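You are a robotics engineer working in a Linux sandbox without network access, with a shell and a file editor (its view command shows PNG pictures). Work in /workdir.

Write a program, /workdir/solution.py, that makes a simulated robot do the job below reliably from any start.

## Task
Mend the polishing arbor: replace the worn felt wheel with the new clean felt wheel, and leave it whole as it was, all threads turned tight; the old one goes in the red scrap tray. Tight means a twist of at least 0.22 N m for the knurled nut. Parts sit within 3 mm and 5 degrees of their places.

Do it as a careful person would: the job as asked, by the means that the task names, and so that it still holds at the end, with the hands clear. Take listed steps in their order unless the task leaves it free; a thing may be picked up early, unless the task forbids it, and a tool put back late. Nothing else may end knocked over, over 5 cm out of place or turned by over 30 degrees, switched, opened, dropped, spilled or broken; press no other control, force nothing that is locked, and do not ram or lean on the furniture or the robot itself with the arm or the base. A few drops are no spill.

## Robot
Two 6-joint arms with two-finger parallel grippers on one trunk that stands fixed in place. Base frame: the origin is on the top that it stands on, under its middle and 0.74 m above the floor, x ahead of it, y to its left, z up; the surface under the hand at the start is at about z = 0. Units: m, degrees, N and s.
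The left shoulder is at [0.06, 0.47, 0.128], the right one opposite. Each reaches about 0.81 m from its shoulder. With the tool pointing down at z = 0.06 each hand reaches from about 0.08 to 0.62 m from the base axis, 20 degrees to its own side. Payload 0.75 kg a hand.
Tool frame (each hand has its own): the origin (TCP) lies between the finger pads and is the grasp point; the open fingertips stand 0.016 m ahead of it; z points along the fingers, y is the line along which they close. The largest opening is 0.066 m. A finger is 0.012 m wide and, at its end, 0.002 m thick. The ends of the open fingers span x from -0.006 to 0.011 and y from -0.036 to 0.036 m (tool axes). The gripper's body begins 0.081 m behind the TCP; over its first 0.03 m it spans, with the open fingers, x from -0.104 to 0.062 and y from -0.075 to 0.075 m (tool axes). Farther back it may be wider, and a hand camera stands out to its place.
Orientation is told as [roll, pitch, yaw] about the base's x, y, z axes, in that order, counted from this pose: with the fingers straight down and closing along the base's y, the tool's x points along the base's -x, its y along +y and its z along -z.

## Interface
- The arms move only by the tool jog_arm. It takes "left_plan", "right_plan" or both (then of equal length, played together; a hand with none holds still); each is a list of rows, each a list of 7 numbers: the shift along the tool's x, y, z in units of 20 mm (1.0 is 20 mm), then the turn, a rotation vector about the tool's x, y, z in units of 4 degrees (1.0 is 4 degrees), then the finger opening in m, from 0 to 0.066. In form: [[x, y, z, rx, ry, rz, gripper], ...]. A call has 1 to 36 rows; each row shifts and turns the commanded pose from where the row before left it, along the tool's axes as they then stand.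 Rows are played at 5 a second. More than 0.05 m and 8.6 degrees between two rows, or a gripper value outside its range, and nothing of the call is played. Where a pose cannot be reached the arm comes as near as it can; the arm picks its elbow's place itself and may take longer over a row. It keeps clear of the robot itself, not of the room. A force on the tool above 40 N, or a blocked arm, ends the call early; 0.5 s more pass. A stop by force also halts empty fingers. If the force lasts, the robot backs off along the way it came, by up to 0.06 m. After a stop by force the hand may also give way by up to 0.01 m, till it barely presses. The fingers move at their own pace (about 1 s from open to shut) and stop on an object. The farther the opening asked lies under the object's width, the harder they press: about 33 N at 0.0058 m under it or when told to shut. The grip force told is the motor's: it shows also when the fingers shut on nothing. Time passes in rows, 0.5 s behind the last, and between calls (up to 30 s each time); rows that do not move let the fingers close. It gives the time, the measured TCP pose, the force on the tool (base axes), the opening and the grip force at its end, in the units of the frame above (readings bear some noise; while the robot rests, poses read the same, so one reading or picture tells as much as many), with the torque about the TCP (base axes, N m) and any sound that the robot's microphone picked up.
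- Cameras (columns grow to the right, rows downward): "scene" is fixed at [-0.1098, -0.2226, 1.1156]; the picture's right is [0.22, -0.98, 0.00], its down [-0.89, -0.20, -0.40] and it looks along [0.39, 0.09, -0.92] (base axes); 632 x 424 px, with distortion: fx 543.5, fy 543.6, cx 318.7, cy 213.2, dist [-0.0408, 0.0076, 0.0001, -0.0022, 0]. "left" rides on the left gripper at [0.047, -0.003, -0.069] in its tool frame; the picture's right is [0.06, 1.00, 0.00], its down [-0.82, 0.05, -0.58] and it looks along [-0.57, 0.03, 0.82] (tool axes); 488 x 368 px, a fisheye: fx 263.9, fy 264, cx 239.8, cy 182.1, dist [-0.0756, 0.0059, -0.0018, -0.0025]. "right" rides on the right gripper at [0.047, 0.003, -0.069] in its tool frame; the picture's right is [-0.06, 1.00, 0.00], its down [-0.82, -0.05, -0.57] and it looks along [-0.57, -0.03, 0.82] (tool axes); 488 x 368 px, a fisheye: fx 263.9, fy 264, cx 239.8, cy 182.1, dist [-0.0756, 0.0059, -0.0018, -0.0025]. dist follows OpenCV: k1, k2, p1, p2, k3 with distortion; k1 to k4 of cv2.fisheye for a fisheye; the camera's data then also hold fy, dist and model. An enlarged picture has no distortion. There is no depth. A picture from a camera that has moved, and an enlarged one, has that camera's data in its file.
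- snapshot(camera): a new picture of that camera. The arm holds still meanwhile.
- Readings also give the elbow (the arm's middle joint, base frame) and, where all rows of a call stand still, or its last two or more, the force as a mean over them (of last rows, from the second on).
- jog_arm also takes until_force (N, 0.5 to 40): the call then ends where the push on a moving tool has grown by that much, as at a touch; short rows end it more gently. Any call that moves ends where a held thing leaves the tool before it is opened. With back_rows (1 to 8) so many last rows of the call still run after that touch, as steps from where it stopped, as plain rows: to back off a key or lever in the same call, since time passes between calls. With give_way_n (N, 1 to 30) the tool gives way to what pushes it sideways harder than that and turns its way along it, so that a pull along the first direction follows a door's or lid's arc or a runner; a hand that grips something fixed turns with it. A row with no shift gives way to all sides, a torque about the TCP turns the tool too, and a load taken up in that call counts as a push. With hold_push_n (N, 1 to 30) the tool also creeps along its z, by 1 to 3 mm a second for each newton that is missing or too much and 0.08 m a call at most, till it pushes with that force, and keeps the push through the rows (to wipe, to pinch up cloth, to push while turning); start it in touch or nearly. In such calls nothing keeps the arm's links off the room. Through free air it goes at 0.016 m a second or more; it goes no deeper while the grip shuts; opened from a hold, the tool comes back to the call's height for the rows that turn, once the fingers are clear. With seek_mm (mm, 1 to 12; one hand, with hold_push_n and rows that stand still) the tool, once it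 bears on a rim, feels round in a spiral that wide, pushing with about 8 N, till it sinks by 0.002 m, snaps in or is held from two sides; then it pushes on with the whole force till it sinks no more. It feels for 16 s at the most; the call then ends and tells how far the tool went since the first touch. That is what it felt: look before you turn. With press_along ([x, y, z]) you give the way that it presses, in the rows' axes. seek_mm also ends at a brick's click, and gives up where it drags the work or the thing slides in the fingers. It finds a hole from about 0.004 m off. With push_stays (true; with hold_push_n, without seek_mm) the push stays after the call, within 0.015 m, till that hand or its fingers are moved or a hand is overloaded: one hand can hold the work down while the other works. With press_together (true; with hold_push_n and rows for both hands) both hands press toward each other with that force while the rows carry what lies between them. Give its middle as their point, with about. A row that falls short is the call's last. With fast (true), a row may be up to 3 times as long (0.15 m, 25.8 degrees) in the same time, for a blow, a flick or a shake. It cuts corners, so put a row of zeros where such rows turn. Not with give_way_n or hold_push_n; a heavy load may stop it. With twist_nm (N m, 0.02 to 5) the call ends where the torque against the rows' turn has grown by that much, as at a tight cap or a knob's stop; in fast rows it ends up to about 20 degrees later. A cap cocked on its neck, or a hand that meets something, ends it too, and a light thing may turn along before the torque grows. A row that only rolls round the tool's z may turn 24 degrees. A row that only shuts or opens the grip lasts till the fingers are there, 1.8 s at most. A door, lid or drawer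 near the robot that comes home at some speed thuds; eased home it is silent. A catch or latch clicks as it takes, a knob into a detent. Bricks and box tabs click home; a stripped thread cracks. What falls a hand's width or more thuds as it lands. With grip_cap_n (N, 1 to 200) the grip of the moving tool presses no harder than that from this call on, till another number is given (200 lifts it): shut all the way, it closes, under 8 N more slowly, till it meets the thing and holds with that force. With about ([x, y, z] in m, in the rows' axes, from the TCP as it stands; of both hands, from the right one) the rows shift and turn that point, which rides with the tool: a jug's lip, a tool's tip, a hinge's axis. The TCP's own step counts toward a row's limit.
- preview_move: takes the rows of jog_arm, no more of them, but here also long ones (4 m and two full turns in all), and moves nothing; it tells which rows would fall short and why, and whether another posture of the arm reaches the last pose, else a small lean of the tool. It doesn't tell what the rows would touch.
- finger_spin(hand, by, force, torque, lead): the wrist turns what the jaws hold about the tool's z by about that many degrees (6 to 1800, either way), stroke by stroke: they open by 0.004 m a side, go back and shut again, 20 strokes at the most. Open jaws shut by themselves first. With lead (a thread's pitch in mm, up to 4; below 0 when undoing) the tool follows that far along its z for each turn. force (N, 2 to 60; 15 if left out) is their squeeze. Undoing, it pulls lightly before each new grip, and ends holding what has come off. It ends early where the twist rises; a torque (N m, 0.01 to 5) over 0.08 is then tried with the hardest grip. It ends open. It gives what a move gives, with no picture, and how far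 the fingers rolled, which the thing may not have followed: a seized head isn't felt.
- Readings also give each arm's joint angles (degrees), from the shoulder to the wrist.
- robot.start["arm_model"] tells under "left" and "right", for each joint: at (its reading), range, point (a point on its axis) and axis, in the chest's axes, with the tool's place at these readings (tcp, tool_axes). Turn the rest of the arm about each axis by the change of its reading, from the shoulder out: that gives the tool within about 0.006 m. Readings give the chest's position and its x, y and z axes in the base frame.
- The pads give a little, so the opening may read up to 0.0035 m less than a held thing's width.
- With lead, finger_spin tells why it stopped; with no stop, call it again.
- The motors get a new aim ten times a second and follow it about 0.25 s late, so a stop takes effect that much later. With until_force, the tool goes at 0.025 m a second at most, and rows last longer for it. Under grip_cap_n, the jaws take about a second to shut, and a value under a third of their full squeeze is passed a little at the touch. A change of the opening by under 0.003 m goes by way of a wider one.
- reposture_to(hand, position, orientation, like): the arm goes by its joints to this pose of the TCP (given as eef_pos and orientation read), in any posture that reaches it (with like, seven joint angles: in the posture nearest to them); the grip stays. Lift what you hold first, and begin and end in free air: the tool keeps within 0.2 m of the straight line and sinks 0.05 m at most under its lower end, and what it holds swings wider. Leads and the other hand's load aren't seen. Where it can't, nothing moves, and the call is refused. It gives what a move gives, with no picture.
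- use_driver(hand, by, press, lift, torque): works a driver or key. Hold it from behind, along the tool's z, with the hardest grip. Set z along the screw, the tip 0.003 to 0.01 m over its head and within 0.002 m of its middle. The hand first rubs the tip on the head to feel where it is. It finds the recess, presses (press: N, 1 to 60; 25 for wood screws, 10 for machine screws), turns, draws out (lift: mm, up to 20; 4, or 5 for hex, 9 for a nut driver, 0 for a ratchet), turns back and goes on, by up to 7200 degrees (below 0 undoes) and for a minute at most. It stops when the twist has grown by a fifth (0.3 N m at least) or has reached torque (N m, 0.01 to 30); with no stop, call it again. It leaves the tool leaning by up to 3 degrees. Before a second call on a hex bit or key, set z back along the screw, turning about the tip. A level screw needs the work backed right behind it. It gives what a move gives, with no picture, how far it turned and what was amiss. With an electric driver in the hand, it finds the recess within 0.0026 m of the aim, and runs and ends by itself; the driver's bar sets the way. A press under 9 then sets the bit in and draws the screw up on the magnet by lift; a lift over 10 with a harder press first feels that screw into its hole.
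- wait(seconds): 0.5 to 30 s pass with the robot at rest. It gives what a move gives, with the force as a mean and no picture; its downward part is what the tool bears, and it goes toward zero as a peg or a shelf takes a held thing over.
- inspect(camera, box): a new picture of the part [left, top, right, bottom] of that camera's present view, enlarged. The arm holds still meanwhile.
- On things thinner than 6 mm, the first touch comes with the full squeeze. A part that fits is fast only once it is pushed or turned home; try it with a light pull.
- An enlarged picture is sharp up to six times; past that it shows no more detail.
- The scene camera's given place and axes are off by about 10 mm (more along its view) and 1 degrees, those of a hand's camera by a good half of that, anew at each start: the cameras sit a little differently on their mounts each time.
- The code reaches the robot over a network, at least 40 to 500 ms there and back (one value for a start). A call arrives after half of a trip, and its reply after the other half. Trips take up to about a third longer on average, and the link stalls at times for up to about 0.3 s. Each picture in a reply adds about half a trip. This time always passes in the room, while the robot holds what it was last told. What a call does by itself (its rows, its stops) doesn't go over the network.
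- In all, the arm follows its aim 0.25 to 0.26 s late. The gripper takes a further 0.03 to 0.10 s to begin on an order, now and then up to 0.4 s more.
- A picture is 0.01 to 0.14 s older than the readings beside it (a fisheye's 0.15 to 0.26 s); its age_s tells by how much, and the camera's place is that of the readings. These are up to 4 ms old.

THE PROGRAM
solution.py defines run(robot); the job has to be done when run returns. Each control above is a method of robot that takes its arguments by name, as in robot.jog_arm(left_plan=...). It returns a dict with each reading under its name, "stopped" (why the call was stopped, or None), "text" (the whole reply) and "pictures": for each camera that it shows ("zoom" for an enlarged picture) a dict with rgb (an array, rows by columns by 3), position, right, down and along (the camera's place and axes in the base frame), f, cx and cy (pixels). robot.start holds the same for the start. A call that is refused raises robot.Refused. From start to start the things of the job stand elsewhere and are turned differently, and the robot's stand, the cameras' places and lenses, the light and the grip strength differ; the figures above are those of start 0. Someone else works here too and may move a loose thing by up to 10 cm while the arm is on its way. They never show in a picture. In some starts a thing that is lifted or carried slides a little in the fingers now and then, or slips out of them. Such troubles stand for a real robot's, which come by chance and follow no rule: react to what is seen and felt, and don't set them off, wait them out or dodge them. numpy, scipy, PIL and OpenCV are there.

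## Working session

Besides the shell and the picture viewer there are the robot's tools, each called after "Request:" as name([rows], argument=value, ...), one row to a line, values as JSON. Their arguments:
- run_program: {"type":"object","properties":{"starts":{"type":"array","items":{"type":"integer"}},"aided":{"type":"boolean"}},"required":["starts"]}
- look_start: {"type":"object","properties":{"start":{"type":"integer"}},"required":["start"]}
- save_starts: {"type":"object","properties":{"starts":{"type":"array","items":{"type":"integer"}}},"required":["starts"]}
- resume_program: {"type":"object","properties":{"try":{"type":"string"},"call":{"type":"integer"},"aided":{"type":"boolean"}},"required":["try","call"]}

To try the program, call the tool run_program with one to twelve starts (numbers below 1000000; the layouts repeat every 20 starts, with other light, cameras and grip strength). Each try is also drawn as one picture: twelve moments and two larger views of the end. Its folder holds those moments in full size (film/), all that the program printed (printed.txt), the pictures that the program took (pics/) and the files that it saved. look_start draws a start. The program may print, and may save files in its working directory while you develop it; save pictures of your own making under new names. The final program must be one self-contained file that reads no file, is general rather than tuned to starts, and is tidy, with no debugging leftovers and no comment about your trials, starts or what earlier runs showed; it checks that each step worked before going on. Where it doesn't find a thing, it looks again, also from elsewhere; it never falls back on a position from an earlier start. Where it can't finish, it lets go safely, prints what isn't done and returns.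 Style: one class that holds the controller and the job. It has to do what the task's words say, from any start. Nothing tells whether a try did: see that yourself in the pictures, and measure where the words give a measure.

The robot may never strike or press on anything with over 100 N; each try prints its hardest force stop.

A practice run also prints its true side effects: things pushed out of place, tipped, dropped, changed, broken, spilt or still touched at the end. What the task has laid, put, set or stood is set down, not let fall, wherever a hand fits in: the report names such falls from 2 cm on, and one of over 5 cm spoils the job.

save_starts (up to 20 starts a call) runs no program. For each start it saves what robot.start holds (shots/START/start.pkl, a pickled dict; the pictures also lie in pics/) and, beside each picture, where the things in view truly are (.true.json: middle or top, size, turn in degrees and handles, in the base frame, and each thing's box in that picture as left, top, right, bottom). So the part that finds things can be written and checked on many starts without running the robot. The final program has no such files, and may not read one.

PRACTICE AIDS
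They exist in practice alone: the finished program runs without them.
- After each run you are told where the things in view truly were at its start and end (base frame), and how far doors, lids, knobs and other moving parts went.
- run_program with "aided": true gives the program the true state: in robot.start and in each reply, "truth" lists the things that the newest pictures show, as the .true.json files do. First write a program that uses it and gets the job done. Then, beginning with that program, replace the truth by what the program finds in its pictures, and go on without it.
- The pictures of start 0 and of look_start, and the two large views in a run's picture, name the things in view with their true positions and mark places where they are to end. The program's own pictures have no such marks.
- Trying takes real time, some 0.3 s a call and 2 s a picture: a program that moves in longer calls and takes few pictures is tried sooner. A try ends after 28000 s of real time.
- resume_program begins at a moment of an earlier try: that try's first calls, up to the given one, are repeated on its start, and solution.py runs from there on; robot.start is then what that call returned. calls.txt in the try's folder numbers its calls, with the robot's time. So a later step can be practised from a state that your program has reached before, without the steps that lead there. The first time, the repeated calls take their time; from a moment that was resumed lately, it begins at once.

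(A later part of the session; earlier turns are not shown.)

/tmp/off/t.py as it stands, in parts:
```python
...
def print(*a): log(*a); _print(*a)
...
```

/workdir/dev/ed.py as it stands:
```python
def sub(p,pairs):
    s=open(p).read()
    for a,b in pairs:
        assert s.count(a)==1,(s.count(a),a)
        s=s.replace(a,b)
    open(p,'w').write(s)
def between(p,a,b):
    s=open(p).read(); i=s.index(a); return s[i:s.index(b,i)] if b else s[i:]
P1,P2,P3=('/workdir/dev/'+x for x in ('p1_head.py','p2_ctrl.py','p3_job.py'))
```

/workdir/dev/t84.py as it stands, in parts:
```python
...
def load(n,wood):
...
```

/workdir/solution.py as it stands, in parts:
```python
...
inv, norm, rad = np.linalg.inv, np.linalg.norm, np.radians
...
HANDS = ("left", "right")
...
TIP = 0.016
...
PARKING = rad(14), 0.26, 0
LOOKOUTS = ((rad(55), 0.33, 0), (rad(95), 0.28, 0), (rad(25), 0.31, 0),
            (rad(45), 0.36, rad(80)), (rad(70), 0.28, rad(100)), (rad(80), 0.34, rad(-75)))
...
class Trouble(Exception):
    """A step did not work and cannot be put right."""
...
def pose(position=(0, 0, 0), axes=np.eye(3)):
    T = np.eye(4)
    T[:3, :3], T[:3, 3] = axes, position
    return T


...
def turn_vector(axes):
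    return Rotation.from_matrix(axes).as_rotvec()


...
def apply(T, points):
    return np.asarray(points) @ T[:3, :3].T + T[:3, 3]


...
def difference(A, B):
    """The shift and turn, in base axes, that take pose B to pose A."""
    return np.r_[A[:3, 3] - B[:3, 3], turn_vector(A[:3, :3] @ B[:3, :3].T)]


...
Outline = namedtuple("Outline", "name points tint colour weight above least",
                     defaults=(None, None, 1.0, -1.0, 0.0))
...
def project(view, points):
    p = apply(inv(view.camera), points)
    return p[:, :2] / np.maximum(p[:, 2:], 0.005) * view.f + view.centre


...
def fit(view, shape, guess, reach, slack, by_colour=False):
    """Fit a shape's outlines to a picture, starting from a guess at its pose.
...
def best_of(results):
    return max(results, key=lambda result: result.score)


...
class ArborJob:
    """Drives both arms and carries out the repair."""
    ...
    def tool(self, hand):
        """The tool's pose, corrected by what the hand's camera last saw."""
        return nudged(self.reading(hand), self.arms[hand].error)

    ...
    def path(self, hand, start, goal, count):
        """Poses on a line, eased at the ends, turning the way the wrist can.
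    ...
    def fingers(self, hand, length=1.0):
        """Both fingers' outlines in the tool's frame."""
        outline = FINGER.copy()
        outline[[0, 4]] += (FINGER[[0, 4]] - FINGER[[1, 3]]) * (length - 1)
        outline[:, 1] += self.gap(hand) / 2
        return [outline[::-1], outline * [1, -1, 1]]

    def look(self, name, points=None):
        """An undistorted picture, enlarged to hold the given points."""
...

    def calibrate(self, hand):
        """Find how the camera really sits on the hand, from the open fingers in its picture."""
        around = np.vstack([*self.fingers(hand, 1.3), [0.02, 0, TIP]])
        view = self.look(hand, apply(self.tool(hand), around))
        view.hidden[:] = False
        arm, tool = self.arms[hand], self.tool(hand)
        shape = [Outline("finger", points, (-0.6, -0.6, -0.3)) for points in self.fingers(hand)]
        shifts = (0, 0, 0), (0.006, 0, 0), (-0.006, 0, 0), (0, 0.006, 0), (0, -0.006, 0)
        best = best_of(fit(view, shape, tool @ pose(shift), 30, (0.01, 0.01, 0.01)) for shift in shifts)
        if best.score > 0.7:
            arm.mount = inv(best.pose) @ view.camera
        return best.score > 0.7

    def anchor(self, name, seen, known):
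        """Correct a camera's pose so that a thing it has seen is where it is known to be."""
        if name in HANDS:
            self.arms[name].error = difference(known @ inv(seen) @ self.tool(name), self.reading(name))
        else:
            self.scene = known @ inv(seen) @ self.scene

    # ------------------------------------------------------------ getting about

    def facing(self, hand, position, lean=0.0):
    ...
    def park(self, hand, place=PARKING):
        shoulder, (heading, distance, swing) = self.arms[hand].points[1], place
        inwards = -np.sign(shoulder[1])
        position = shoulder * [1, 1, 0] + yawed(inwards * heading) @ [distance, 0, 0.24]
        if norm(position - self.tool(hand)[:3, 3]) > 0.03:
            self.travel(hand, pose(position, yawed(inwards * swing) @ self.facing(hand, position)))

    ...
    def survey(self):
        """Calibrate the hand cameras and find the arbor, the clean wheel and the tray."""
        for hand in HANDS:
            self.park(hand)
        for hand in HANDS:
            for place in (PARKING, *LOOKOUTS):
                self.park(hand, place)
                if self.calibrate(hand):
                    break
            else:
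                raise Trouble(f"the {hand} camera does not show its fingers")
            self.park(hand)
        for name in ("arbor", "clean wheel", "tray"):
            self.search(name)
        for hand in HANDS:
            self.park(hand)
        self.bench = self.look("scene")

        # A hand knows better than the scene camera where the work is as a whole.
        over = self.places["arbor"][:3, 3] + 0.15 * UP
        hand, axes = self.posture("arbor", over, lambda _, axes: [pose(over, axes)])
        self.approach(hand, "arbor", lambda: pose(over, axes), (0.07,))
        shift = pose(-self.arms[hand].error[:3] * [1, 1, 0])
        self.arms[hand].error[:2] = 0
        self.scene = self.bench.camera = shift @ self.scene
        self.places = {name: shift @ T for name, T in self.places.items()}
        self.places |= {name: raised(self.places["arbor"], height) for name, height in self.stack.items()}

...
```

View /workdir/pics/v.png

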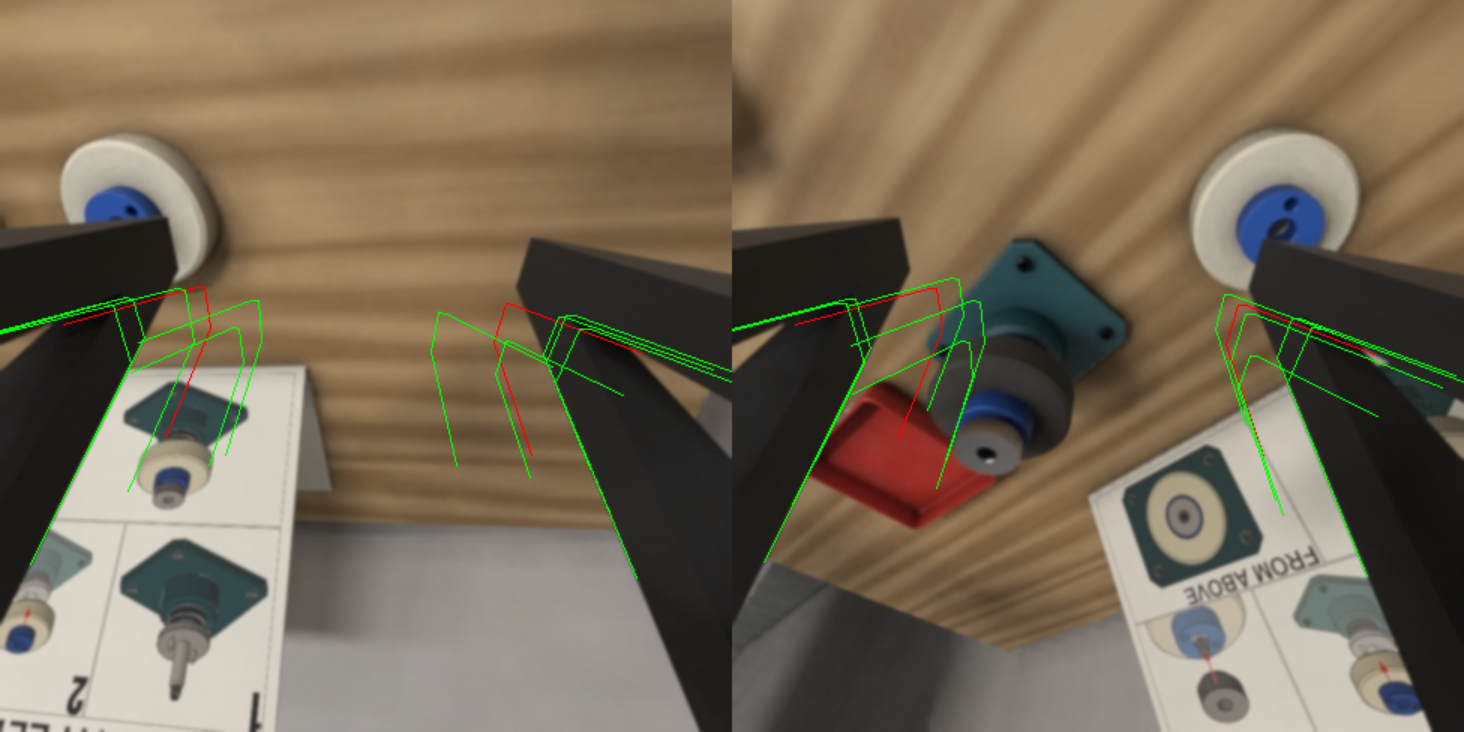

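```bash
cd /workdir && cat dev/mountstat.py; ls shots | wc -l; ls runs | wc -l; grep -n "mount" solution.py; nproc; python3 - <<'EOF'
import pickle,numpy as np,sys
sys.path.insert(0,'.')
from solution import *
import glob
np.set_printoptions(precision=3,suppress=True,linewidth=170)
for f in ['shots/710028/start.pkl']+sorted(glob.glob('shots/*/start.pkl'))[:6]:
    j=ArborJob(SimpleNamespace(start=pickle.load(open(f,'rb'))))
    print(f,[ (j.arms[h].mount[:3,3]*1e3, j.lenses[h]['f']) for h in HANDS])
EOF
```

```text
import sys,re,glob
for f in sys.argv[1:]:
    L=open(f+'/log.txt').read().split('\n')
    try: i=L.index('STEP mount_clean_wheel')
    except ValueError: print(f,'-'); continue
    j=next((k for k in range(i+1,len(L)) if L[k].startswith('STEP')),len(L))
    out=[];low=False
    for l in L[i:j]:
        if l.startswith('LOWER clean'):
            out.append('L'+l.split()[-1]); low=True
        elif l.startswith('HOLD') and low:
            m=re.search(r'deg +(\S+) +(\S+) +(\S+)',l); out.append('(%s,%s)'%m.group(1,2)); low=False
        elif l.startswith('Setback'): out.append('SETBACK'); low=False
    lean=[l for l in L[i:j] if l.startswith('#')]
    print(f,' '.join(out)[:230])
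123
410
534:                mount=inv(self.reading(hand)) @ self.camera_pose(self.lenses[hand]),
692:        return self.tool(name) @ self.arms[name].mount if name in HANDS else self.scene
741:            arm.mount = inv(best.pose) @ view.camera
1445:    def mount_clean_wheel(self):
1517:                 "mount the clean wheel": self.mount_clean_wheel,
2
shots/710028/start.pkl [(array([ 48.946,  -2.942, -66.501]), 263.9), (array([ 47.265,   2.63 , -68.209]), 263.9)]
shots/0/start.pkl [(array([ 47.193,  -2.89 , -67.825]), 263.9), (array([ 47.109,   3.023, -68.521]), 263.9)]
shots/1/start.pkl [(array([ 46.967,  -2.673, -67.605]), 263.9), (array([ 47.067,   2.508, -68.415]), 263.9)]
shots/10/start.pkl [(array([ 47.136,  -2.819, -67.594]), 263.9), (array([ 47.306,   2.647, -68.34 ]), 263.9)]
shots/11/start.pkl [(array([ 47.187,  -2.79 , -67.718]), 263.9), (array([ 46.965,   2.71 , -68.218]), 263.9)]
shots/12/start.pkl [(array([ 47.073,  -3.134, -67.728]), 263.9), (array([ 47.185,   2.729, -68.229]), 263.9)]
shots/124/start.pkl [(array([ 47.078,  -2.918, -67.639]), 263.9), (array([ 46.594,   3.01 , -67.958]), 263.9)]
```

```bash
cd /workdir && cat dev/ed.py dev/final.sh && cat > dev/t87.py <<'EOF'
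import sys,json,pickle,glob,time,os; sys.path.insert(0,'/workdir')
from solution import *
np.set_printoptions(precision=1,suppress=True,linewidth=170)
start=pickle.load(open('/workdir/shots/0/start.pkl','rb'))
class R:
    def __init__(s,f): s.start=start; s.f=f
    def inspect(s,camera,box):
        j=json.load(open(s.f[:-3]+'json')); j['rgb']=cv2.imread(s.f)[...,::-1]; return {'pictures':{'zoom':j}}
rows=[]; seen=set()
for d in sorted(glob.glob('/workdir/runs/0[789]*'))[::-1]:
    n=d.split('start')[1]
    zs=sorted(glob.glob(d+'/pics/*zoom.png'))[:2]
    if n in seen or len(zs)<2 or int(os.path.basename(zs[0])[:3])>8: continue
    seen.add(n)
    for f in zs:
        hand='left' if json.load(open(f[:-3]+'json'))['position'][1]>0 else 'right'
        job=ArborJob(R(f)); view=job.look(hand); view.hidden[:]=False; tool=job.tool(hand)
        shape=[Outline("finger", points, (-0.6, -0.6, -0.3)) for points in job.fingers(hand)]
        old=best_of(fit(view,shape,tool@pose(s),30,(.01,.01,.01)) for s in ((0,0,0),(.006,0,0),(-.006,0,0),(0,.006,0),(0,-.006,0)))
        t=time.time(); rs=[fit(view,shape,tool@pose(s),30,(.01,.01,.01)) for s in product((0,-.012,.012),repeat=3)]; t=time.time()-t
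        new=best_of(rs); D=inv(tool)@new.pose
        near=[r for r in rs if norm((r.pose-new.pose)[:3,3])<0.001]; far=[r.score for r in rs if norm((r.pose-new.pose)[:3,3])>0.003]
        dd=difference(new.pose,old.pose)
        print(n,hand[0],'old %.2f new %.2f'%(old.score,new.score),D[:3,3]*1e3,np.degrees(turn_vector(D[:3,:3])),'hits',len(near),'wrong best %.2f'%max(far,default=0),'diff %.2f mm %.2f deg'%(norm(dd[:3])*1e3,np.degrees(norm(dd[3:]))),'%.1fs'%t,flush=True)
        rows.append(D[:3,3]*1e3)
    if len(seen)>=int(sys.argv[1]): break
rows=np.array(rows); print(rows.mean(0),rows.std(0),abs(rows).max(0))
EOF
timeout 200 python3 dev/t87.py 30
```

```text
def sub(p,pairs):
    s=open(p).read()
    for a,b in pairs:
        assert s.count(a)==1,(s.count(a),a)
        s=s.replace(a,b)
    open(p,'w').write(s)
def between(p,a,b):
    s=open(p).read(); i=s.index(a); return s[i:s.index(b,i)] if b else s[i:]
P1,P2,P3=('/workdir/dev/'+x for x in ('p1_head.py','p2_ctrl.py','p3_job.py'))
#!/bin/bash
cd /workdir/dev; (cat p1_head.py p2_ctrl.py p3_job.py; printf 'def run(robot):\n    ArborJob(robot).run()\n') > ../solution.py; python3 -m py_compile ../solution.py
710036 l old 0.89 new 0.92 [ 7.8 -3.6 -8.9] [ 0.2 -0.5  0.5] hits 12 wrong best 0.39 diff 0.01 mm 0.04 deg 0.3s
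710036 r old 0.88 new 0.91 [-5.4 -2.4  1.2] [-0.6  0.3 -0.2] hits 8 wrong best 0.65 diff 0.01 mm 0.04 deg 0.3s
710030 l old 0.93 new 0.96 [-6.1  2.9 11.1] [-0.3 -0.1  0.5] hits 10 wrong best 0.75 diff 0.04 mm 0.07 deg 0.3s
710030 r old 0.95 new 0.92 [ 0.2 -0.3  4.2] [-0.2  0.3 -0.2] hits 11 wrong best 0.53 diff 0.03 mm 0.06 deg 0.3s
710029 l old 0.90 new 0.91 [ 5.7  0.  -6.3] [ 0.1 -0.1 -0.1] hits 9 wrong best 0.66 diff 0.00 mm 0.05 deg 0.3s
710029 r old 0.91 new 0.91 [ 4.5  2.5 -1. ] [ 0.1  0.1 -0.7] hits 9 wrong best 0.54 diff 0.00 mm 0.00 deg 0.3s
710028 l old 0.82 new 0.84 [15.1 -1.7 -8.1] [ 0.4  0.3 -0.1] hits 7 wrong best 0.48 diff 0.01 mm 0.03 deg 0.3s
710028 l old 0.83 new 0.87 [15.1 -1.6 -8.1] [ 0.5  0.3 -0.1] hits 4 wrong best 0.53 diff 0.02 mm 0.03 deg 0.3s
710027 l old 0.95 new 0.96 [-3.7 -5.7  0.1] [0.4 0.4 0.8] hits 8 wrong best 0.57 diff 0.01 mm 0.04 deg 0.3s
710027 r old 0.92 new 0.95 [-3.1 -2.   1. ] [-0.2  0.1 -0. ] hits 11 wrong best 0.72 diff 0.02 mm 0.05 deg 0.3s
710026 l old 0.82 new 0.84 [ 6.7 -5.6 -7.4] [ 1.   0.3 -0.1] hits 8 wrong best 0.44 diff 0.01 mm 0.06 deg 0.3s
710026 r old 0.94 new 0.95 [-2.4  1.  -6.6] [-0.2  0.3 -0.3] hits 11 wrong best 0.47 diff 0.02 mm 0.05 deg 0.3s
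710025 l old 0.95 new 0.95 [ 3.5  2.6 -5.6] [ 0.8 -0.5 -0. ] hits 8 wrong best 0.60 diff 0.02 mm 0.02 deg 0.3s
710025 r old 0.93 new 0.95 [-1.   3.3  3. ] [-0.2  0.3 -0.5] hits 11 wrong best 0.51 diff 0.01 mm 0.02 deg 0.3s
710024 l old 0.92 new 0.93 [-5.5 -0.4  6.9] [ 0.2 -0.2 -0.4] hits 9 wrong best 0.48 diff 0.05 mm 0.06 deg 0.3s
710024 r old 0.77 new 0.82 [-0.3 -4.3 -2.9] [-0.4 -0.3 -1.2] hits 11 wrong best 0.59 diff 0.04 mm 0.15 deg 0.3s
710023 l old 0.94 new 0.94 [-4.8 -1.6  5.6] [ 0.5  0.3 -0.1] hits 13 wrong best 0.76 diff 0.04 mm 0.02 deg 0.3s
710023 r old 0.96 new 0.96 [  1.5   3.8 -11.5] [ 0.2  0.  -0.1] hits 7 wrong best 0.48 diff 0.00 mm 0.00 deg 0.3s
710022 l old 0.94 new 0.96 [-1.3  4.3 -8.1] [ 0.2 -0.2  0.2] hits 13 wrong best 0.41 diff 0.03 mm 0.06 deg 0.3s
710022 r old 0.96 new 0.96 [-3.2  0.4  4.2] [-0.2  0.  -0.3] hits 11 wrong best 0.77 diff 0.00 mm 0.00 deg 0.3s
710021 l old 0.99 new 0.99 [-1.3 -2.8  5.1] [0.2 0.4 0.7] hits 10 wrong best 0.67 diff 0.00 mm 0.00 deg 0.3s
710021 r old 0.90 new 0.94 [-2.2 -0.9 -1.7] [-0.8 -0.8  0.3] hits 12 wrong best 0.45 diff 0.02 mm 0.07 deg 0.3s
710020 l old 0.94 new 0.96 [-6.8  2.8 11.5] [0.5 0.2 0.6] hits 9 wrong best 0.79 diff 0.01 mm 0.05 deg 0.3s
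710020 r old 0.96 new 0.96 [-2.  -6.  -2.2] [-0.2 -0.2 -0.1] hits 11 wrong best 0.72 diff 0.03 mm 0.03 deg 0.3s
710019 l old 0.94 new 0.97 [-9.2 -9.3  5.6] [0.3 0.3 0.6] hits 9 wrong best 0.67 diff 0.02 mm 0.04 deg 0.3s
710019 r old 0.92 new 0.92 [ 4.3 -6.2 -6. ] [-0.3 -0.1 -0.3] hits 11 wrong best 0.49 diff 0.01 mm 0.03 deg 0.3s
710018 l old 0.97 new 0.97 [5.9 6.1 1.9] [-0.   0.1  0.3] hits 9 wrong best 0.66 diff 0.02 mm 0.01 deg 0.3s
710018 r old 0.89 new 0.94 [ 4.3 -7.9  1.4] [-0.3 -0.1  0. ] hits 11 wrong best 0.53 diff 0.03 mm 0.06 deg 0.3s
710017 l old 0.96 new 0.98 [-3.5  2.2  0.7] [0.1 0.  0.1] hits 10 wrong best 0.51 diff 0.02 mm 0.04 deg 0.3s
710017 r old 0.98 new 0.98 [ 0.7 -6.1 -3.3] [-0.7 -0.3  0.2] hits 8 wrong best 0.76 diff 0.00 mm 0.01 deg 0.3s
710016 l old 0.96 new 0.96 [ 1.4 -1.6 -0.9] [ 0.4  0.4 -0. ] hits 10 wrong best 0.54 diff 0.01 mm 0.02 deg 0.3s
710016 r old 0.97 new 0.97 [-2.2 -2.7 -6.2] [ 0.1 -0.5 -0.6] hits 7 wrong best 0.67 diff 0.00 mm 0.01 deg 0.3s
710015 l old 0.96 new 0.96 [-3.8 -1.   3.3] [ 0.  -0.2 -0.3] hits 11 wrong best 0.68 diff 0.02 mm 0.01 deg 0.3s
710015 r old 0.93 new 0.95 [-0.7  2.8 -5.6] [ 0.  -0.1 -0.1] hits 11 wrong best 0.63 diff 0.01 mm 0.04 deg 0.3s
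710014 l old 0.91 new 0.94 [2.4 4.6 0.7] [-0.4  0.4 -0. ] hits 9 wrong best 0.72 diff 0.02 mm 0.01 deg 0.3s
710014 r old 0.84 new 0.80 [-7.8 -5.6  6.4] [-0.5 -0.2 -0.8] hits 10 wrong best 0.59 diff 0.14 mm 0.25 deg 0.3s
710013 l old 0.93 new 0.92 [-5.6 -4.5  8.1] [ 0.1 -0.3  0.7] hits 10 wrong best 0.65 diff 0.02 mm 0.05 deg 0.3s
710013 r old 0.96 new 0.94 [ 7.2 -3.5 -7. ] [-0.6  0.3 -0.2] hits 11 wrong best 0.65 diff 0.01 mm 0.04 deg 0.3s
710012 l old 0.93 new 0.92 [-0.3  2.1  8.1] [-0.1  0.4  0.4] hits 9 wrong best 0.58 diff 0.04 mm 0.05 deg 0.3s
710012 r old 0.76 new 0.91 [-9.   0.2  0.3] [-0.6  0.2 -0.1] hits 1 wrong best 0.55 diff 2.38 mm 2.42 deg 0.3s
710011 l old 0.95 new 0.96 [ 4.4 -3.9 -2.8] [-0.1  0.2  0.2] hits 9 wrong best 0.54 diff 0.01 mm 0.01 deg 0.3s
710011 r old 0.96 new 0.96 [0.5 2.3 5.3] [-0.1 -0.6 -0.4] hits 9 wrong best 0.55 diff 0.00 mm 0.00 deg 0.3s
710010 l old 0.95 new 0.97 [-0.2 -3.2  1.1] [-0.2 -0.2  0.7] hits 11 wrong best 0.50 diff 0.01 mm 0.04 deg 0.3s
710010 r old 0.98 new 0.98 [-1.9  0.3  3.9] [-0.5 -0.   0.2] hits 11 wrong best 0.79 diff 0.00 mm 0.00 deg 0.3s
640019 l old 0.92 new 0.96 [10.8  4.9 -3.1] [ 0.3  0.1 -0.1] hits 10 wrong best 0.62 diff 0.01 mm 0.02 deg 0.3s
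640019 r old 0.98 new 0.98 [10.5 -0.  -8.8] [-0.9 -0.2 -0.4] hits 9 wrong best 0.57 diff 0.01 mm 0.02 deg 0.3s
640018 l old 0.88 new 0.91 [-2.1 -4.3  3.1] [0.2 0.1 0. ] hits 11 wrong best 0.50 diff 0.01 mm 0.02 deg 0.2s
640018 r old 0.93 new 0.92 [ 6.5  2.6 -9.2] [ 0.  -0.3 -0.4] hits 8 wrong best 0.47 diff 0.03 mm 0.10 deg 0.3s
640017 l old 0.95 new 0.98 [-0.8 -2.4  4.7] [0.  0.3 0. ] hits 13 wrong best 0.51 diff 0.05 mm 0.03 deg 0.3s
640017 r old 0.96 new 0.99 [5.7 0.4 2.9] [ 0.1 -0.3 -0.4] hits 7 wrong best 0.79 diff 0.03 mm 0.05 deg 0.3s
640016 l old 0.95 new 0.96 [-4.9  4.4  0.5] [ 0.3 -0.1  0.4] hits 12 wrong best 0.64 diff 0.02 mm 0.07 deg 0.3s
640016 r old 0.89 new 0.91 [-0.1  0.7 -3.2] [-0.4  0.1 -0. ] hits 9 wrong best 0.49 diff 0.03 mm 0.04 deg 0.3s
640015 l old 0.91 new 0.94 [-5.7 -4.4 13.6] [ 0.6 -0.4  0.6] hits 8 wrong best 0.70 diff 0.05 mm 0.06 deg 0.3s
640015 r old 0.95 new 0.95 [-7.9  3.5  6.6] [ 0.   0.3 -0.5] hits 7 wrong best 0.70 diff 0.01 mm 0.02 deg 0.3s
640014 l old 0.90 new 0.90 [ 7.8 -6.7 -9. ] [ 0.4 -0.1  0.4] hits 7 wrong best 0.40 diff 0.01 mm 0.03 deg 0.3s
640014 r old 0.92 new 0.93 [ 3.4 -0.6 -4.8] [-0.2 -0.4  0.2] hits 9 wrong best 0.72 diff 0.01 mm 0.06 deg 0.3s
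640013 l old 0.93 new 0.95 [-7.2  1.  12.2] [0.2 0.6 0.5] hits 9 wrong best 0.73 diff 0.05 mm 0.06 deg 0.3s
640013 r old 0.91 new 0.93 [0.9 1.2 0.4] [-0.3 -0.5 -0.1] hits 10 wrong best 0.48 diff 0.03 mm 0.07 deg 0.3s
640012 l old 0.95 new 0.93 [ 4.7  2.  -3.2] [-0.6 -0.2  0.7] hits 9 wrong best 0.74 diff 0.01 mm 0.03 deg 0.3s
640012 r old 0.79 new 0.83 [-9.3 -7.9  9.1] [-0.5 -1.  -2.1] hits 11 wrong best 0.49 diff 0.06 mm 0.12 deg 0.3s
[ 0.2 -0.9  0. ] [5.7 3.7 6.1] [15.1  9.3 13.6]
```

```bash
cd /workdir && cat > dev/t88.py <<'EOF'
import sys,json,pickle,glob,time,os; sys.path.insert(0,'/workdir')
from solution import *
np.set_printoptions(precision=1,suppress=True,linewidth=170)
start=pickle.load(open('/workdir/shots/0/start.pkl','rb'))
class R:
    def __init__(s,f): s.start=start; s.f=f
    def inspect(s,camera,box):
        j=json.load(open(s.f[:-3]+'json')); j['rgb']=cv2.imread(s.f)[...,::-1]; return {'pictures':{'zoom':j}}
ims=[]
for d,k in (('088_start710012',1),('08?_start640012',1),('089_start710028',0),('089_start710024',1)):
    f=sorted(glob.glob(sorted(glob.glob('/workdir/runs/'+d))[0]+'/pics/*zoom.png'))[k]
    hand=HANDS[k]
    job=ArborJob(R(f)); view=job.look(hand); view.hidden[:]=False; tool=job.tool(hand)
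    shape=[Outline("finger", points, (-0.6, -0.6, -0.3)) for points in job.fingers(hand)]
    old=best_of(fit(view,shape,tool@pose(s),30,(.01,.01,.01)) for s in ((0,0,0),(.006,0,0),(-.006,0,0),(0,.006,0),(0,-.006,0)))
    new=best_of(fit(view,shape,tool@pose(s),30,(.01,.01,.01)) for s in product((0,-.012,.012),repeat=3))
    fine=best_of([new]+[fit(view,shape,pose(new.pose[:3,3],tool[:3,:3])@pose(s),6,(.01,.01,.01)) for s in product((0,-.002,.002),repeat=3)])
    im=cv2.resize(np.clip(view.image,0,255).astype(np.uint8)[...,::-1],None,fx=2,fy=2)
    for r,c in ((old,(0,0,255)),(new,(0,255,0)),(fine,(255,255,0))):
        D=inv(tool)@r.pose; print(d,'%.2f'%r.score,D[:3,3]*1e3,np.degrees(turn_vector(D[:3,:3])))
        for p in shape: cv2.polylines(im,[(project(view,apply(r.pose,p.points))*2+.5).round().astype(np.int32)],False,c)
    ims.append(im[240:800])
cv2.imwrite('/workdir/pics/v.png',np.vstack([np.hstack(ims[:2]),np.hstack(ims[2:])]))
EOF
python3 dev/t88.py
```

```text
088_start710012 0.76 [-8.7 -0.5  2.6] [ 0.1 -0.9 -2.1]
088_start710012 0.91 [-9.   0.2  0.3] [-0.6  0.2 -0.1]
088_start710012 0.92 [-9.   0.2  0.3] [-0.7  0.2 -0.1]
08?_start640012 0.79 [-9.3 -7.9  9.1] [-0.5 -0.9 -2. ]
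08?_start640012 0.83 [-9.3 -7.9  9.1] [-0.5 -1.  -2.1]
08?_start640012 0.83 [-9.3 -7.9  9.1] [-0.5 -1.  -2.1]
089_start710028 0.82 [15.1 -1.7 -8.1] [ 0.4  0.4 -0.1]
089_start710028 0.84 [15.1 -1.7 -8.1] [ 0.4  0.3 -0.1]
089_start710028 0.88 [15.1 -1.7 -8.1] [ 0.4  0.3 -0.1]
089_start710024 0.77 [-0.3 -4.2 -2.9] [-0.3 -0.4 -1.1]
089_start710024 0.82 [-0.3 -4.3 -2.9] [-0.4 -0.3 -1.2]
089_start710024 0.83 [-0.3 -4.2 -2.9] [-0.4 -0.3 -1.1]
```

View /workdir/pics/v.png

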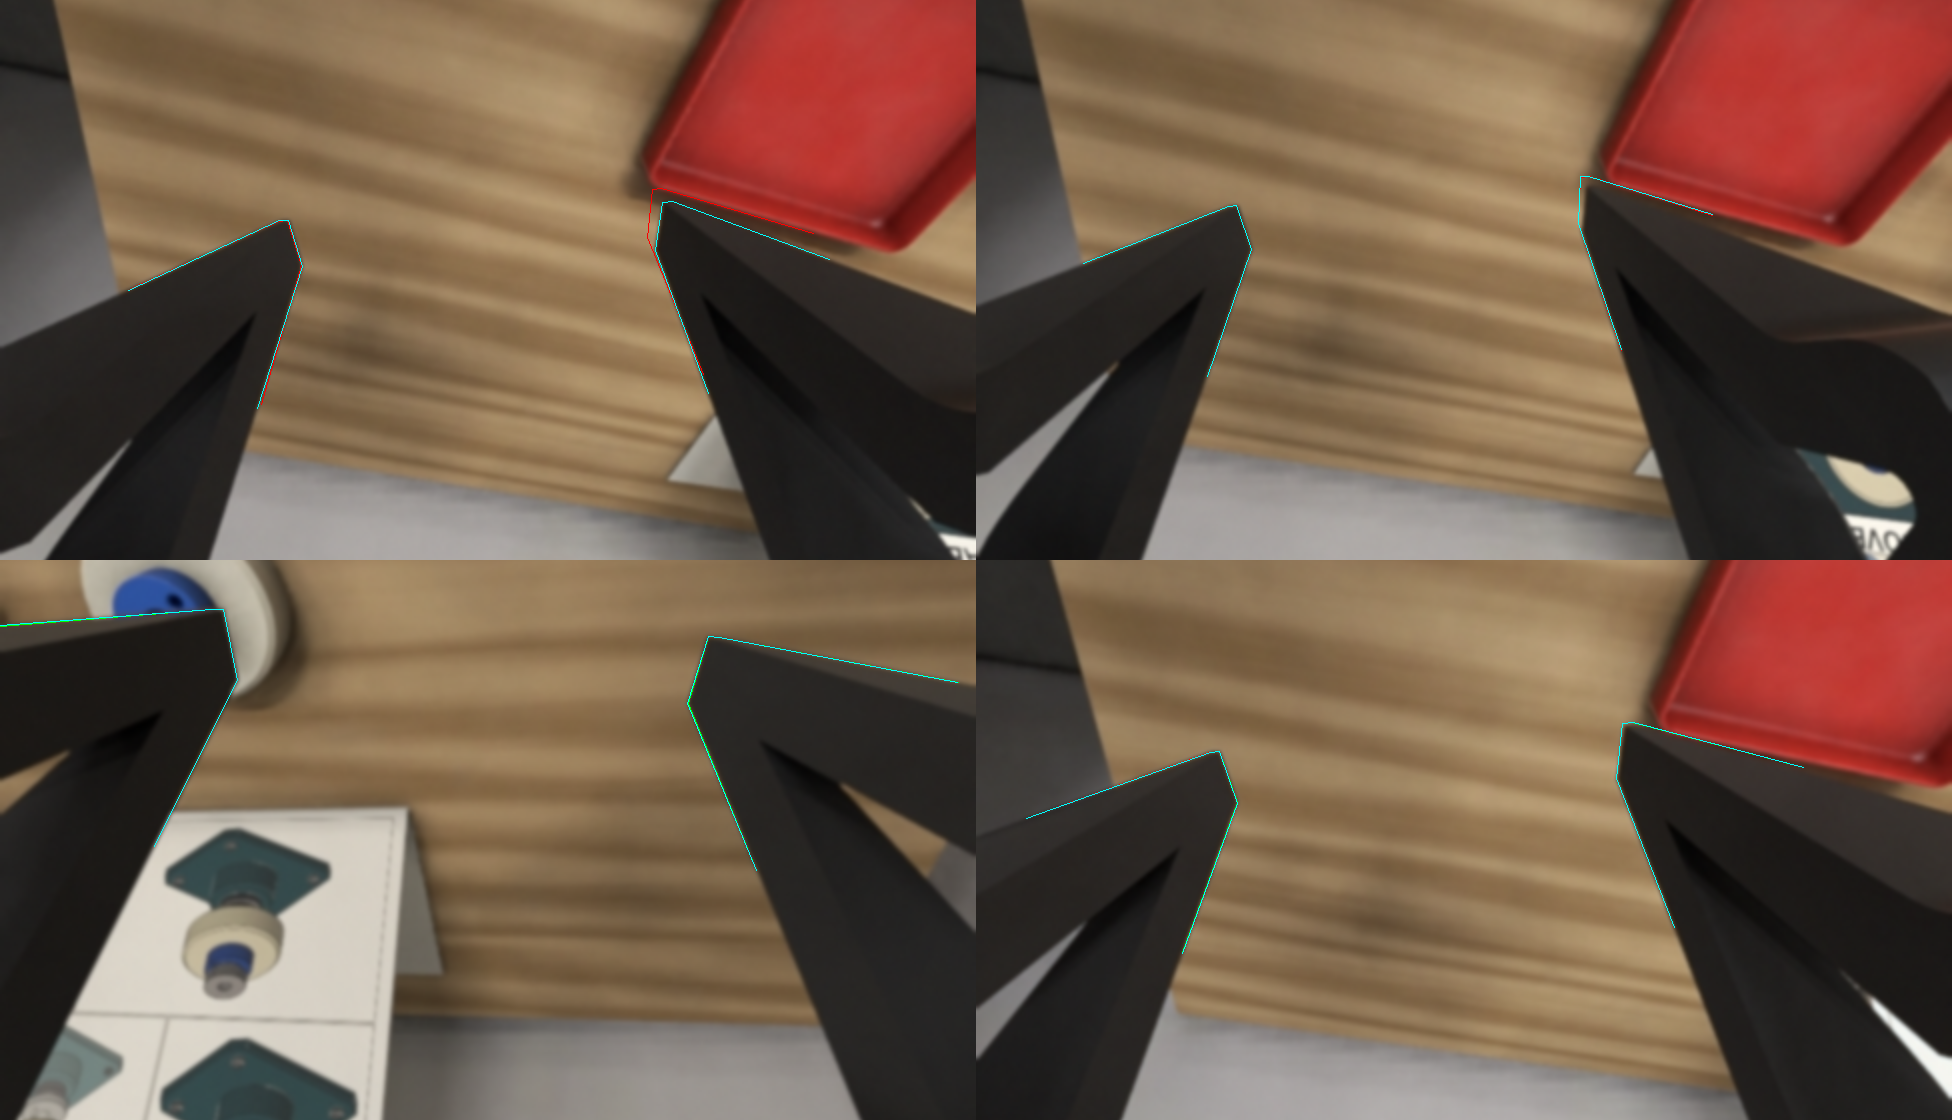

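```bash
cd /workdir && grep -n "def park" -A22 solution.py && grep -n "def search" -A40 solution.py && sed -n 1500,1534p solution.py
```

```text
809:    def park(self, hand, place=PARKING):
810-        shoulder, (heading, distance, swing) = self.arms[hand].points[1], place
811-        inwards = -np.sign(shoulder[1])
812-        position = shoulder * [1, 1, 0] + yawed(inwards * heading) @ [distance, 0, 0.24]
813-        if norm(position - self.tool(hand)[:3, 3]) > 0.03:
814-            self.travel(hand, pose(position, yawed(inwards * swing) @ self.facing(hand, position)))
815-
816-    def roll(self, hand, angle, rise=0.0, step=rad(22), **options):
817-        """Turn the upright tool anticlockwise about its own axis, rising as it goes."""
818-        start, count = self.arms[hand].command, max(1, int(np.ceil(abs(angle) / step - 1e-6)))
819-        return self.play(hand, [start @ pose(-UP * rise * k / count, yawed(-angle * k / count))
820-                                for k in range(1, count + 1)], **options)
821-
822-    def wrist_roll(self, hand):
823-        T = self.reading(hand)
824-        return wrap(yaw_of(T[:3, :3] @ DOWN) - self.bearing(hand, T[:3, 3])[0])
825-
826-    # ------------------------------------------------------------ finding things
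827-
828-    def thing(self, name):
829-        """A thing's description, the way up that it is; the arbor's is put together from what is on it."""
830-        if name != "arbor":
831-            return (HUB_DOWN if name in self.hub_down else THINGS)[name]
957:    def search(self, name):
958-        """Find a thing anywhere on the bench."""
959-        for hand in HANDS:
960-            self.park(hand)
961-        if name in self.stack and self.examine("scene", name, self.places[name]) is not None:
962-            return
963-        for camera in self.viewpoints():
964-            seen = self.find_on_bench(camera, name)
965-            if seen is not None:
966-                eye = self.eye(camera)[:3, 3]
967-                foot = eye + (seen[:3, 3] - eye) * eye[2] / (eye[2] - seen[2, 3])
968-                self.places[name] = pose(foot, levelled(seen)[:3, :3])
969-                if name != "arbor":
970-                    self.note(name, seen if camera in HANDS else self.places[name])
971-                elif camera == "scene":
972-                    self.anchor(camera, seen, self.places[name])
973-                return
974-        raise Trouble(f"the {name} is nowhere to be seen")
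975-
976-    def locate(self, hand):
977-        """See where the thing is that the fingers have just let go of, or lost."""
978-        name, arbor, here = self.arms[hand].load, self.places["arbor"], self.tool(hand)
979-        guesses = [self.places[name]] if name in self.places else []
980-        if norm((here - arbor)[:2, 3]) < 0.1:
981-            guesses += [raised(arbor, height) for height in self.thing(name).perches]
982-        guesses.append(pose(here[:3, 3] * [1, 1, 0]))
983-        if not self.observe(hand, name, guesses):
984-            self.move(hand, raised(here, 0.04))
985-            if not self.observe(hand, name, guesses):
986-                self.search(name)
987-        self.arms[hand].load = None
988-
989-    def free_spots(self, hand):
990-        """Bare places on the bench for a hand's load, clear of the work and in easy reach, the best first."""
991-        arbor, load, lean = self.places["arbor"][:3, 3], self.arms[hand].load, self.placing_lean(hand)
992-        keep_off = [(np.zeros(3), 0.2), (arbor, 0.22)] + [(T[:3, 3], 0.18) for T in self.places.values()]
993-        sizes = {name: abs(points_of(self.thing(name).shape)[:, :2]).max() for name in (load, *self.places)}
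994-        taker, spots = self.nut_hand() if load == "nut" else hand, []
995-        for x, y in product(np.arange(0.04, arbor[0] + 0.03, 0.02), np.arange(-0.4, 0.41, 0.02)):
996-            p = np.array([x, y, 0])
997-            if (0.26 + 0.08 * np.sin(lean) < self.bearing(hand, p)[1] < 0.45

    def attempt(self, step, tries=10):
        """Carry out a step, and begin it again after each setback."""
        for count in range(tries):
            try:
                if count:
                    self.recover()
                return step()
            except Setback as setback:
                print(f"Setback: {setback}.")
        raise Trouble("there were too many setbacks")

    def run(self):
        """Do the job, say how far it got, and leave the hands empty and clear of the work."""
        to_do = {"find the parts": self.survey,
                 "take off the nut": self.remove_nut,
                 "put the worn wheel in the tray": self.scrap_worn_wheel,
                 "mount the clean wheel": self.mount_clean_wheel,
                 "put on the nut and tighten it": self.fit_nut}
        try:
            for name in list(to_do):
                self.attempt(to_do[name])
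                del to_do[name]
            print("Done: the clean wheel is on, its nut is tight, and the worn wheel is in the tray.")
        except Exception as trouble:  # whatever the trouble is, the hands still have to be cleared
            print(f"Stopped: {trouble}. Not done: {'; '.join(to_do)}.")
        for ending in (self.recover, lambda: self.withdraw("left"), lambda: self.withdraw("right")):
            try:
                self.attempt(ending, 2)
            except Exception as trouble:
                print(f"While clearing the hands: {trouble}.")


def run(robot):
    ArborJob(robot).run()
```

```bash
cd /workdir && python3 - <<'EOF'
import sys; sys.path.insert(0,'dev')
from ed import *
P=P2 if 'def calibrate' in open(P2).read() else P3
old=between(P,'    def calibrate(self, hand):','    def anchor(')
sub(P,[(old,'''    def calibrate(self, hand):
        """Find how the camera really sits on the hand, from the open fingers in its pictures.

        Edges behind the fingers can mislead, so a middling fit has to be the best from several places.
        """
        score, mount = 0, None
        for count, place in enumerate((PARKING, *LOOKOUTS)):
            self.park(hand, place)
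            around = np.vstack([*self.fingers(hand, 1.3), [0.02, 0, TIP]])
            view = self.look(hand, apply(self.tool(hand), around))
            view.hidden[:] = False
            shape = [Outline("finger", points, (-0.6, -0.6, -0.3)) for points in self.fingers(hand)]
            best = best_of(fit(view, shape, self.tool(hand) @ pose(shift), 30, (0.01, 0.01, 0.01))
                           for shift in product((0, -0.012, 0.012), repeat=3))
            if best.score > score:
                score, mount = best.score, inv(best.pose) @ view.camera
            if score > 0.88 - 0.03 * count:
                self.arms[hand].mount = mount
                return
        raise Trouble(f"the {hand} camera does not show its fingers")

''')])
sub(P3,[('''            for place in (PARKING, *LOOKOUTS):
                self.park(hand, place)
                if self.calibrate(hand):
                    break
            else:
                raise Trouble(f"the {hand} camera does not show its fingers")
''','''            self.calibrate(hand)
''')])
EOF
dev/final.sh && diff final_088.py solution.py; md5sum solution.py; awk 'length>110' solution.py | wc -l; grep -n "calibrate" solution.py
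cat > dev/t89.py <<'EOF'
import sys,json,pickle,glob; sys.path.insert(0,'/workdir')
from solution import *
np.set_printoptions(precision=1,suppress=True,linewidth=170)
start=pickle.load(open('/workdir/shots/710028/start.pkl','rb'))
class R:
    def __init__(s,f): s.start=start; s.f=iter(f); s.n=0
    def inspect(s,camera,box):
        f=next(s.f); s.n+=1; j=json.load(open(f[:-3]+'json')); j['rgb']=cv2.imread(f)[...,::-1]; return {'pictures':{'zoom':j}}
fs=sorted(glob.glob('/workdir/runs/089_start710028/pics/*zoom.png')); rng=np.random.default_rng(0)
job=ArborJob(R(fs)); job.park=lambda *a:None; job.calibrate('left'); true=job.arms['left'].mount; print(job.robot.n,true[:3,3]*1e3)
bad=0
for k in range(60):
    job=ArborJob(R(fs)); job.park=lambda *a:None; v=rng.normal(size=3); v*=0.022/norm(v)
    job.arms['left'].mount[:3,3]=true[:3,3]+v
    try: job.calibrate('left'); e=norm((job.arms['left'].mount-true)[:3,3])*1e3
    except Trouble: e=99
    if e>1: bad+=1; print(v*1e3,e,job.robot.n)
print('bad',bad)
EOF
python3 dev/t89.py
```

```text
732,742c732,750
<         """Find how the camera really sits on the hand, from the open fingers in its picture."""
<         around = np.vstack([*self.fingers(hand, 1.3), [0.02, 0, TIP]])
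<         view = self.look(hand, apply(self.tool(hand), around))
<         view.hidden[:] = False
<         arm, tool = self.arms[hand], self.tool(hand)
<         shape = [Outline("finger", points, (-0.6, -0.6, -0.3)) for points in self.fingers(hand)]
<         shifts = (0, 0, 0), (0.006, 0, 0), (-0.006, 0, 0), (0, 0.006, 0), (0, -0.006, 0)
<         best = best_of(fit(view, shape, tool @ pose(shift), 30, (0.01, 0.01, 0.01)) for shift in shifts)
<         if best.score > 0.7:
<             arm.mount = inv(best.pose) @ view.camera
<         return best.score > 0.7
---
>         """Find how the camera really sits on the hand, from the open fingers in its pictures.
> 
>         Edges behind the fingers can mislead, so a middling fit has to be the best from several places.
>         """
>         score, mount = 0, None
>         for count, place in enumerate((PARKING, *LOOKOUTS)):
>             self.park(hand, place)
>             around = np.vstack([*self.fingers(hand, 1.3), [0.02, 0, TIP]])
>             view = self.look(hand, apply(self.tool(hand), around))
>             view.hidden[:] = False
>             shape = [Outline("finger", points, (-0.6, -0.6, -0.3)) for points in self.fingers(hand)]
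>             best = best_of(fit(view, shape, self.tool(hand) @ pose(shift), 30, (0.01, 0.01, 0.01))
>                            for shift in product((0, -0.012, 0.012), repeat=3))
>             if best.score > score:
>                 score, mount = best.score, inv(best.pose) @ view.camera
>             if score > 0.88 - 0.03 * count:
>                 self.arms[hand].mount = mount
>                 return
>         raise Trouble(f"the {hand} camera does not show its fingers")
1347,1352c1355
<             for place in (PARKING, *LOOKOUTS):
<                 self.park(hand, place)
<                 if self.calibrate(hand):
<                     break
<             else:
<                 raise Trouble(f"the {hand} camera does not show its fingers")
---
>             self.calibrate(hand)
65fd55e64e0176996ca8798def56b8f0  solution.py
0
731:    def calibrate(self, hand):
1355:            self.calibrate(hand)
2 [ 32.4  -1.7 -59.6]
bad 0
```

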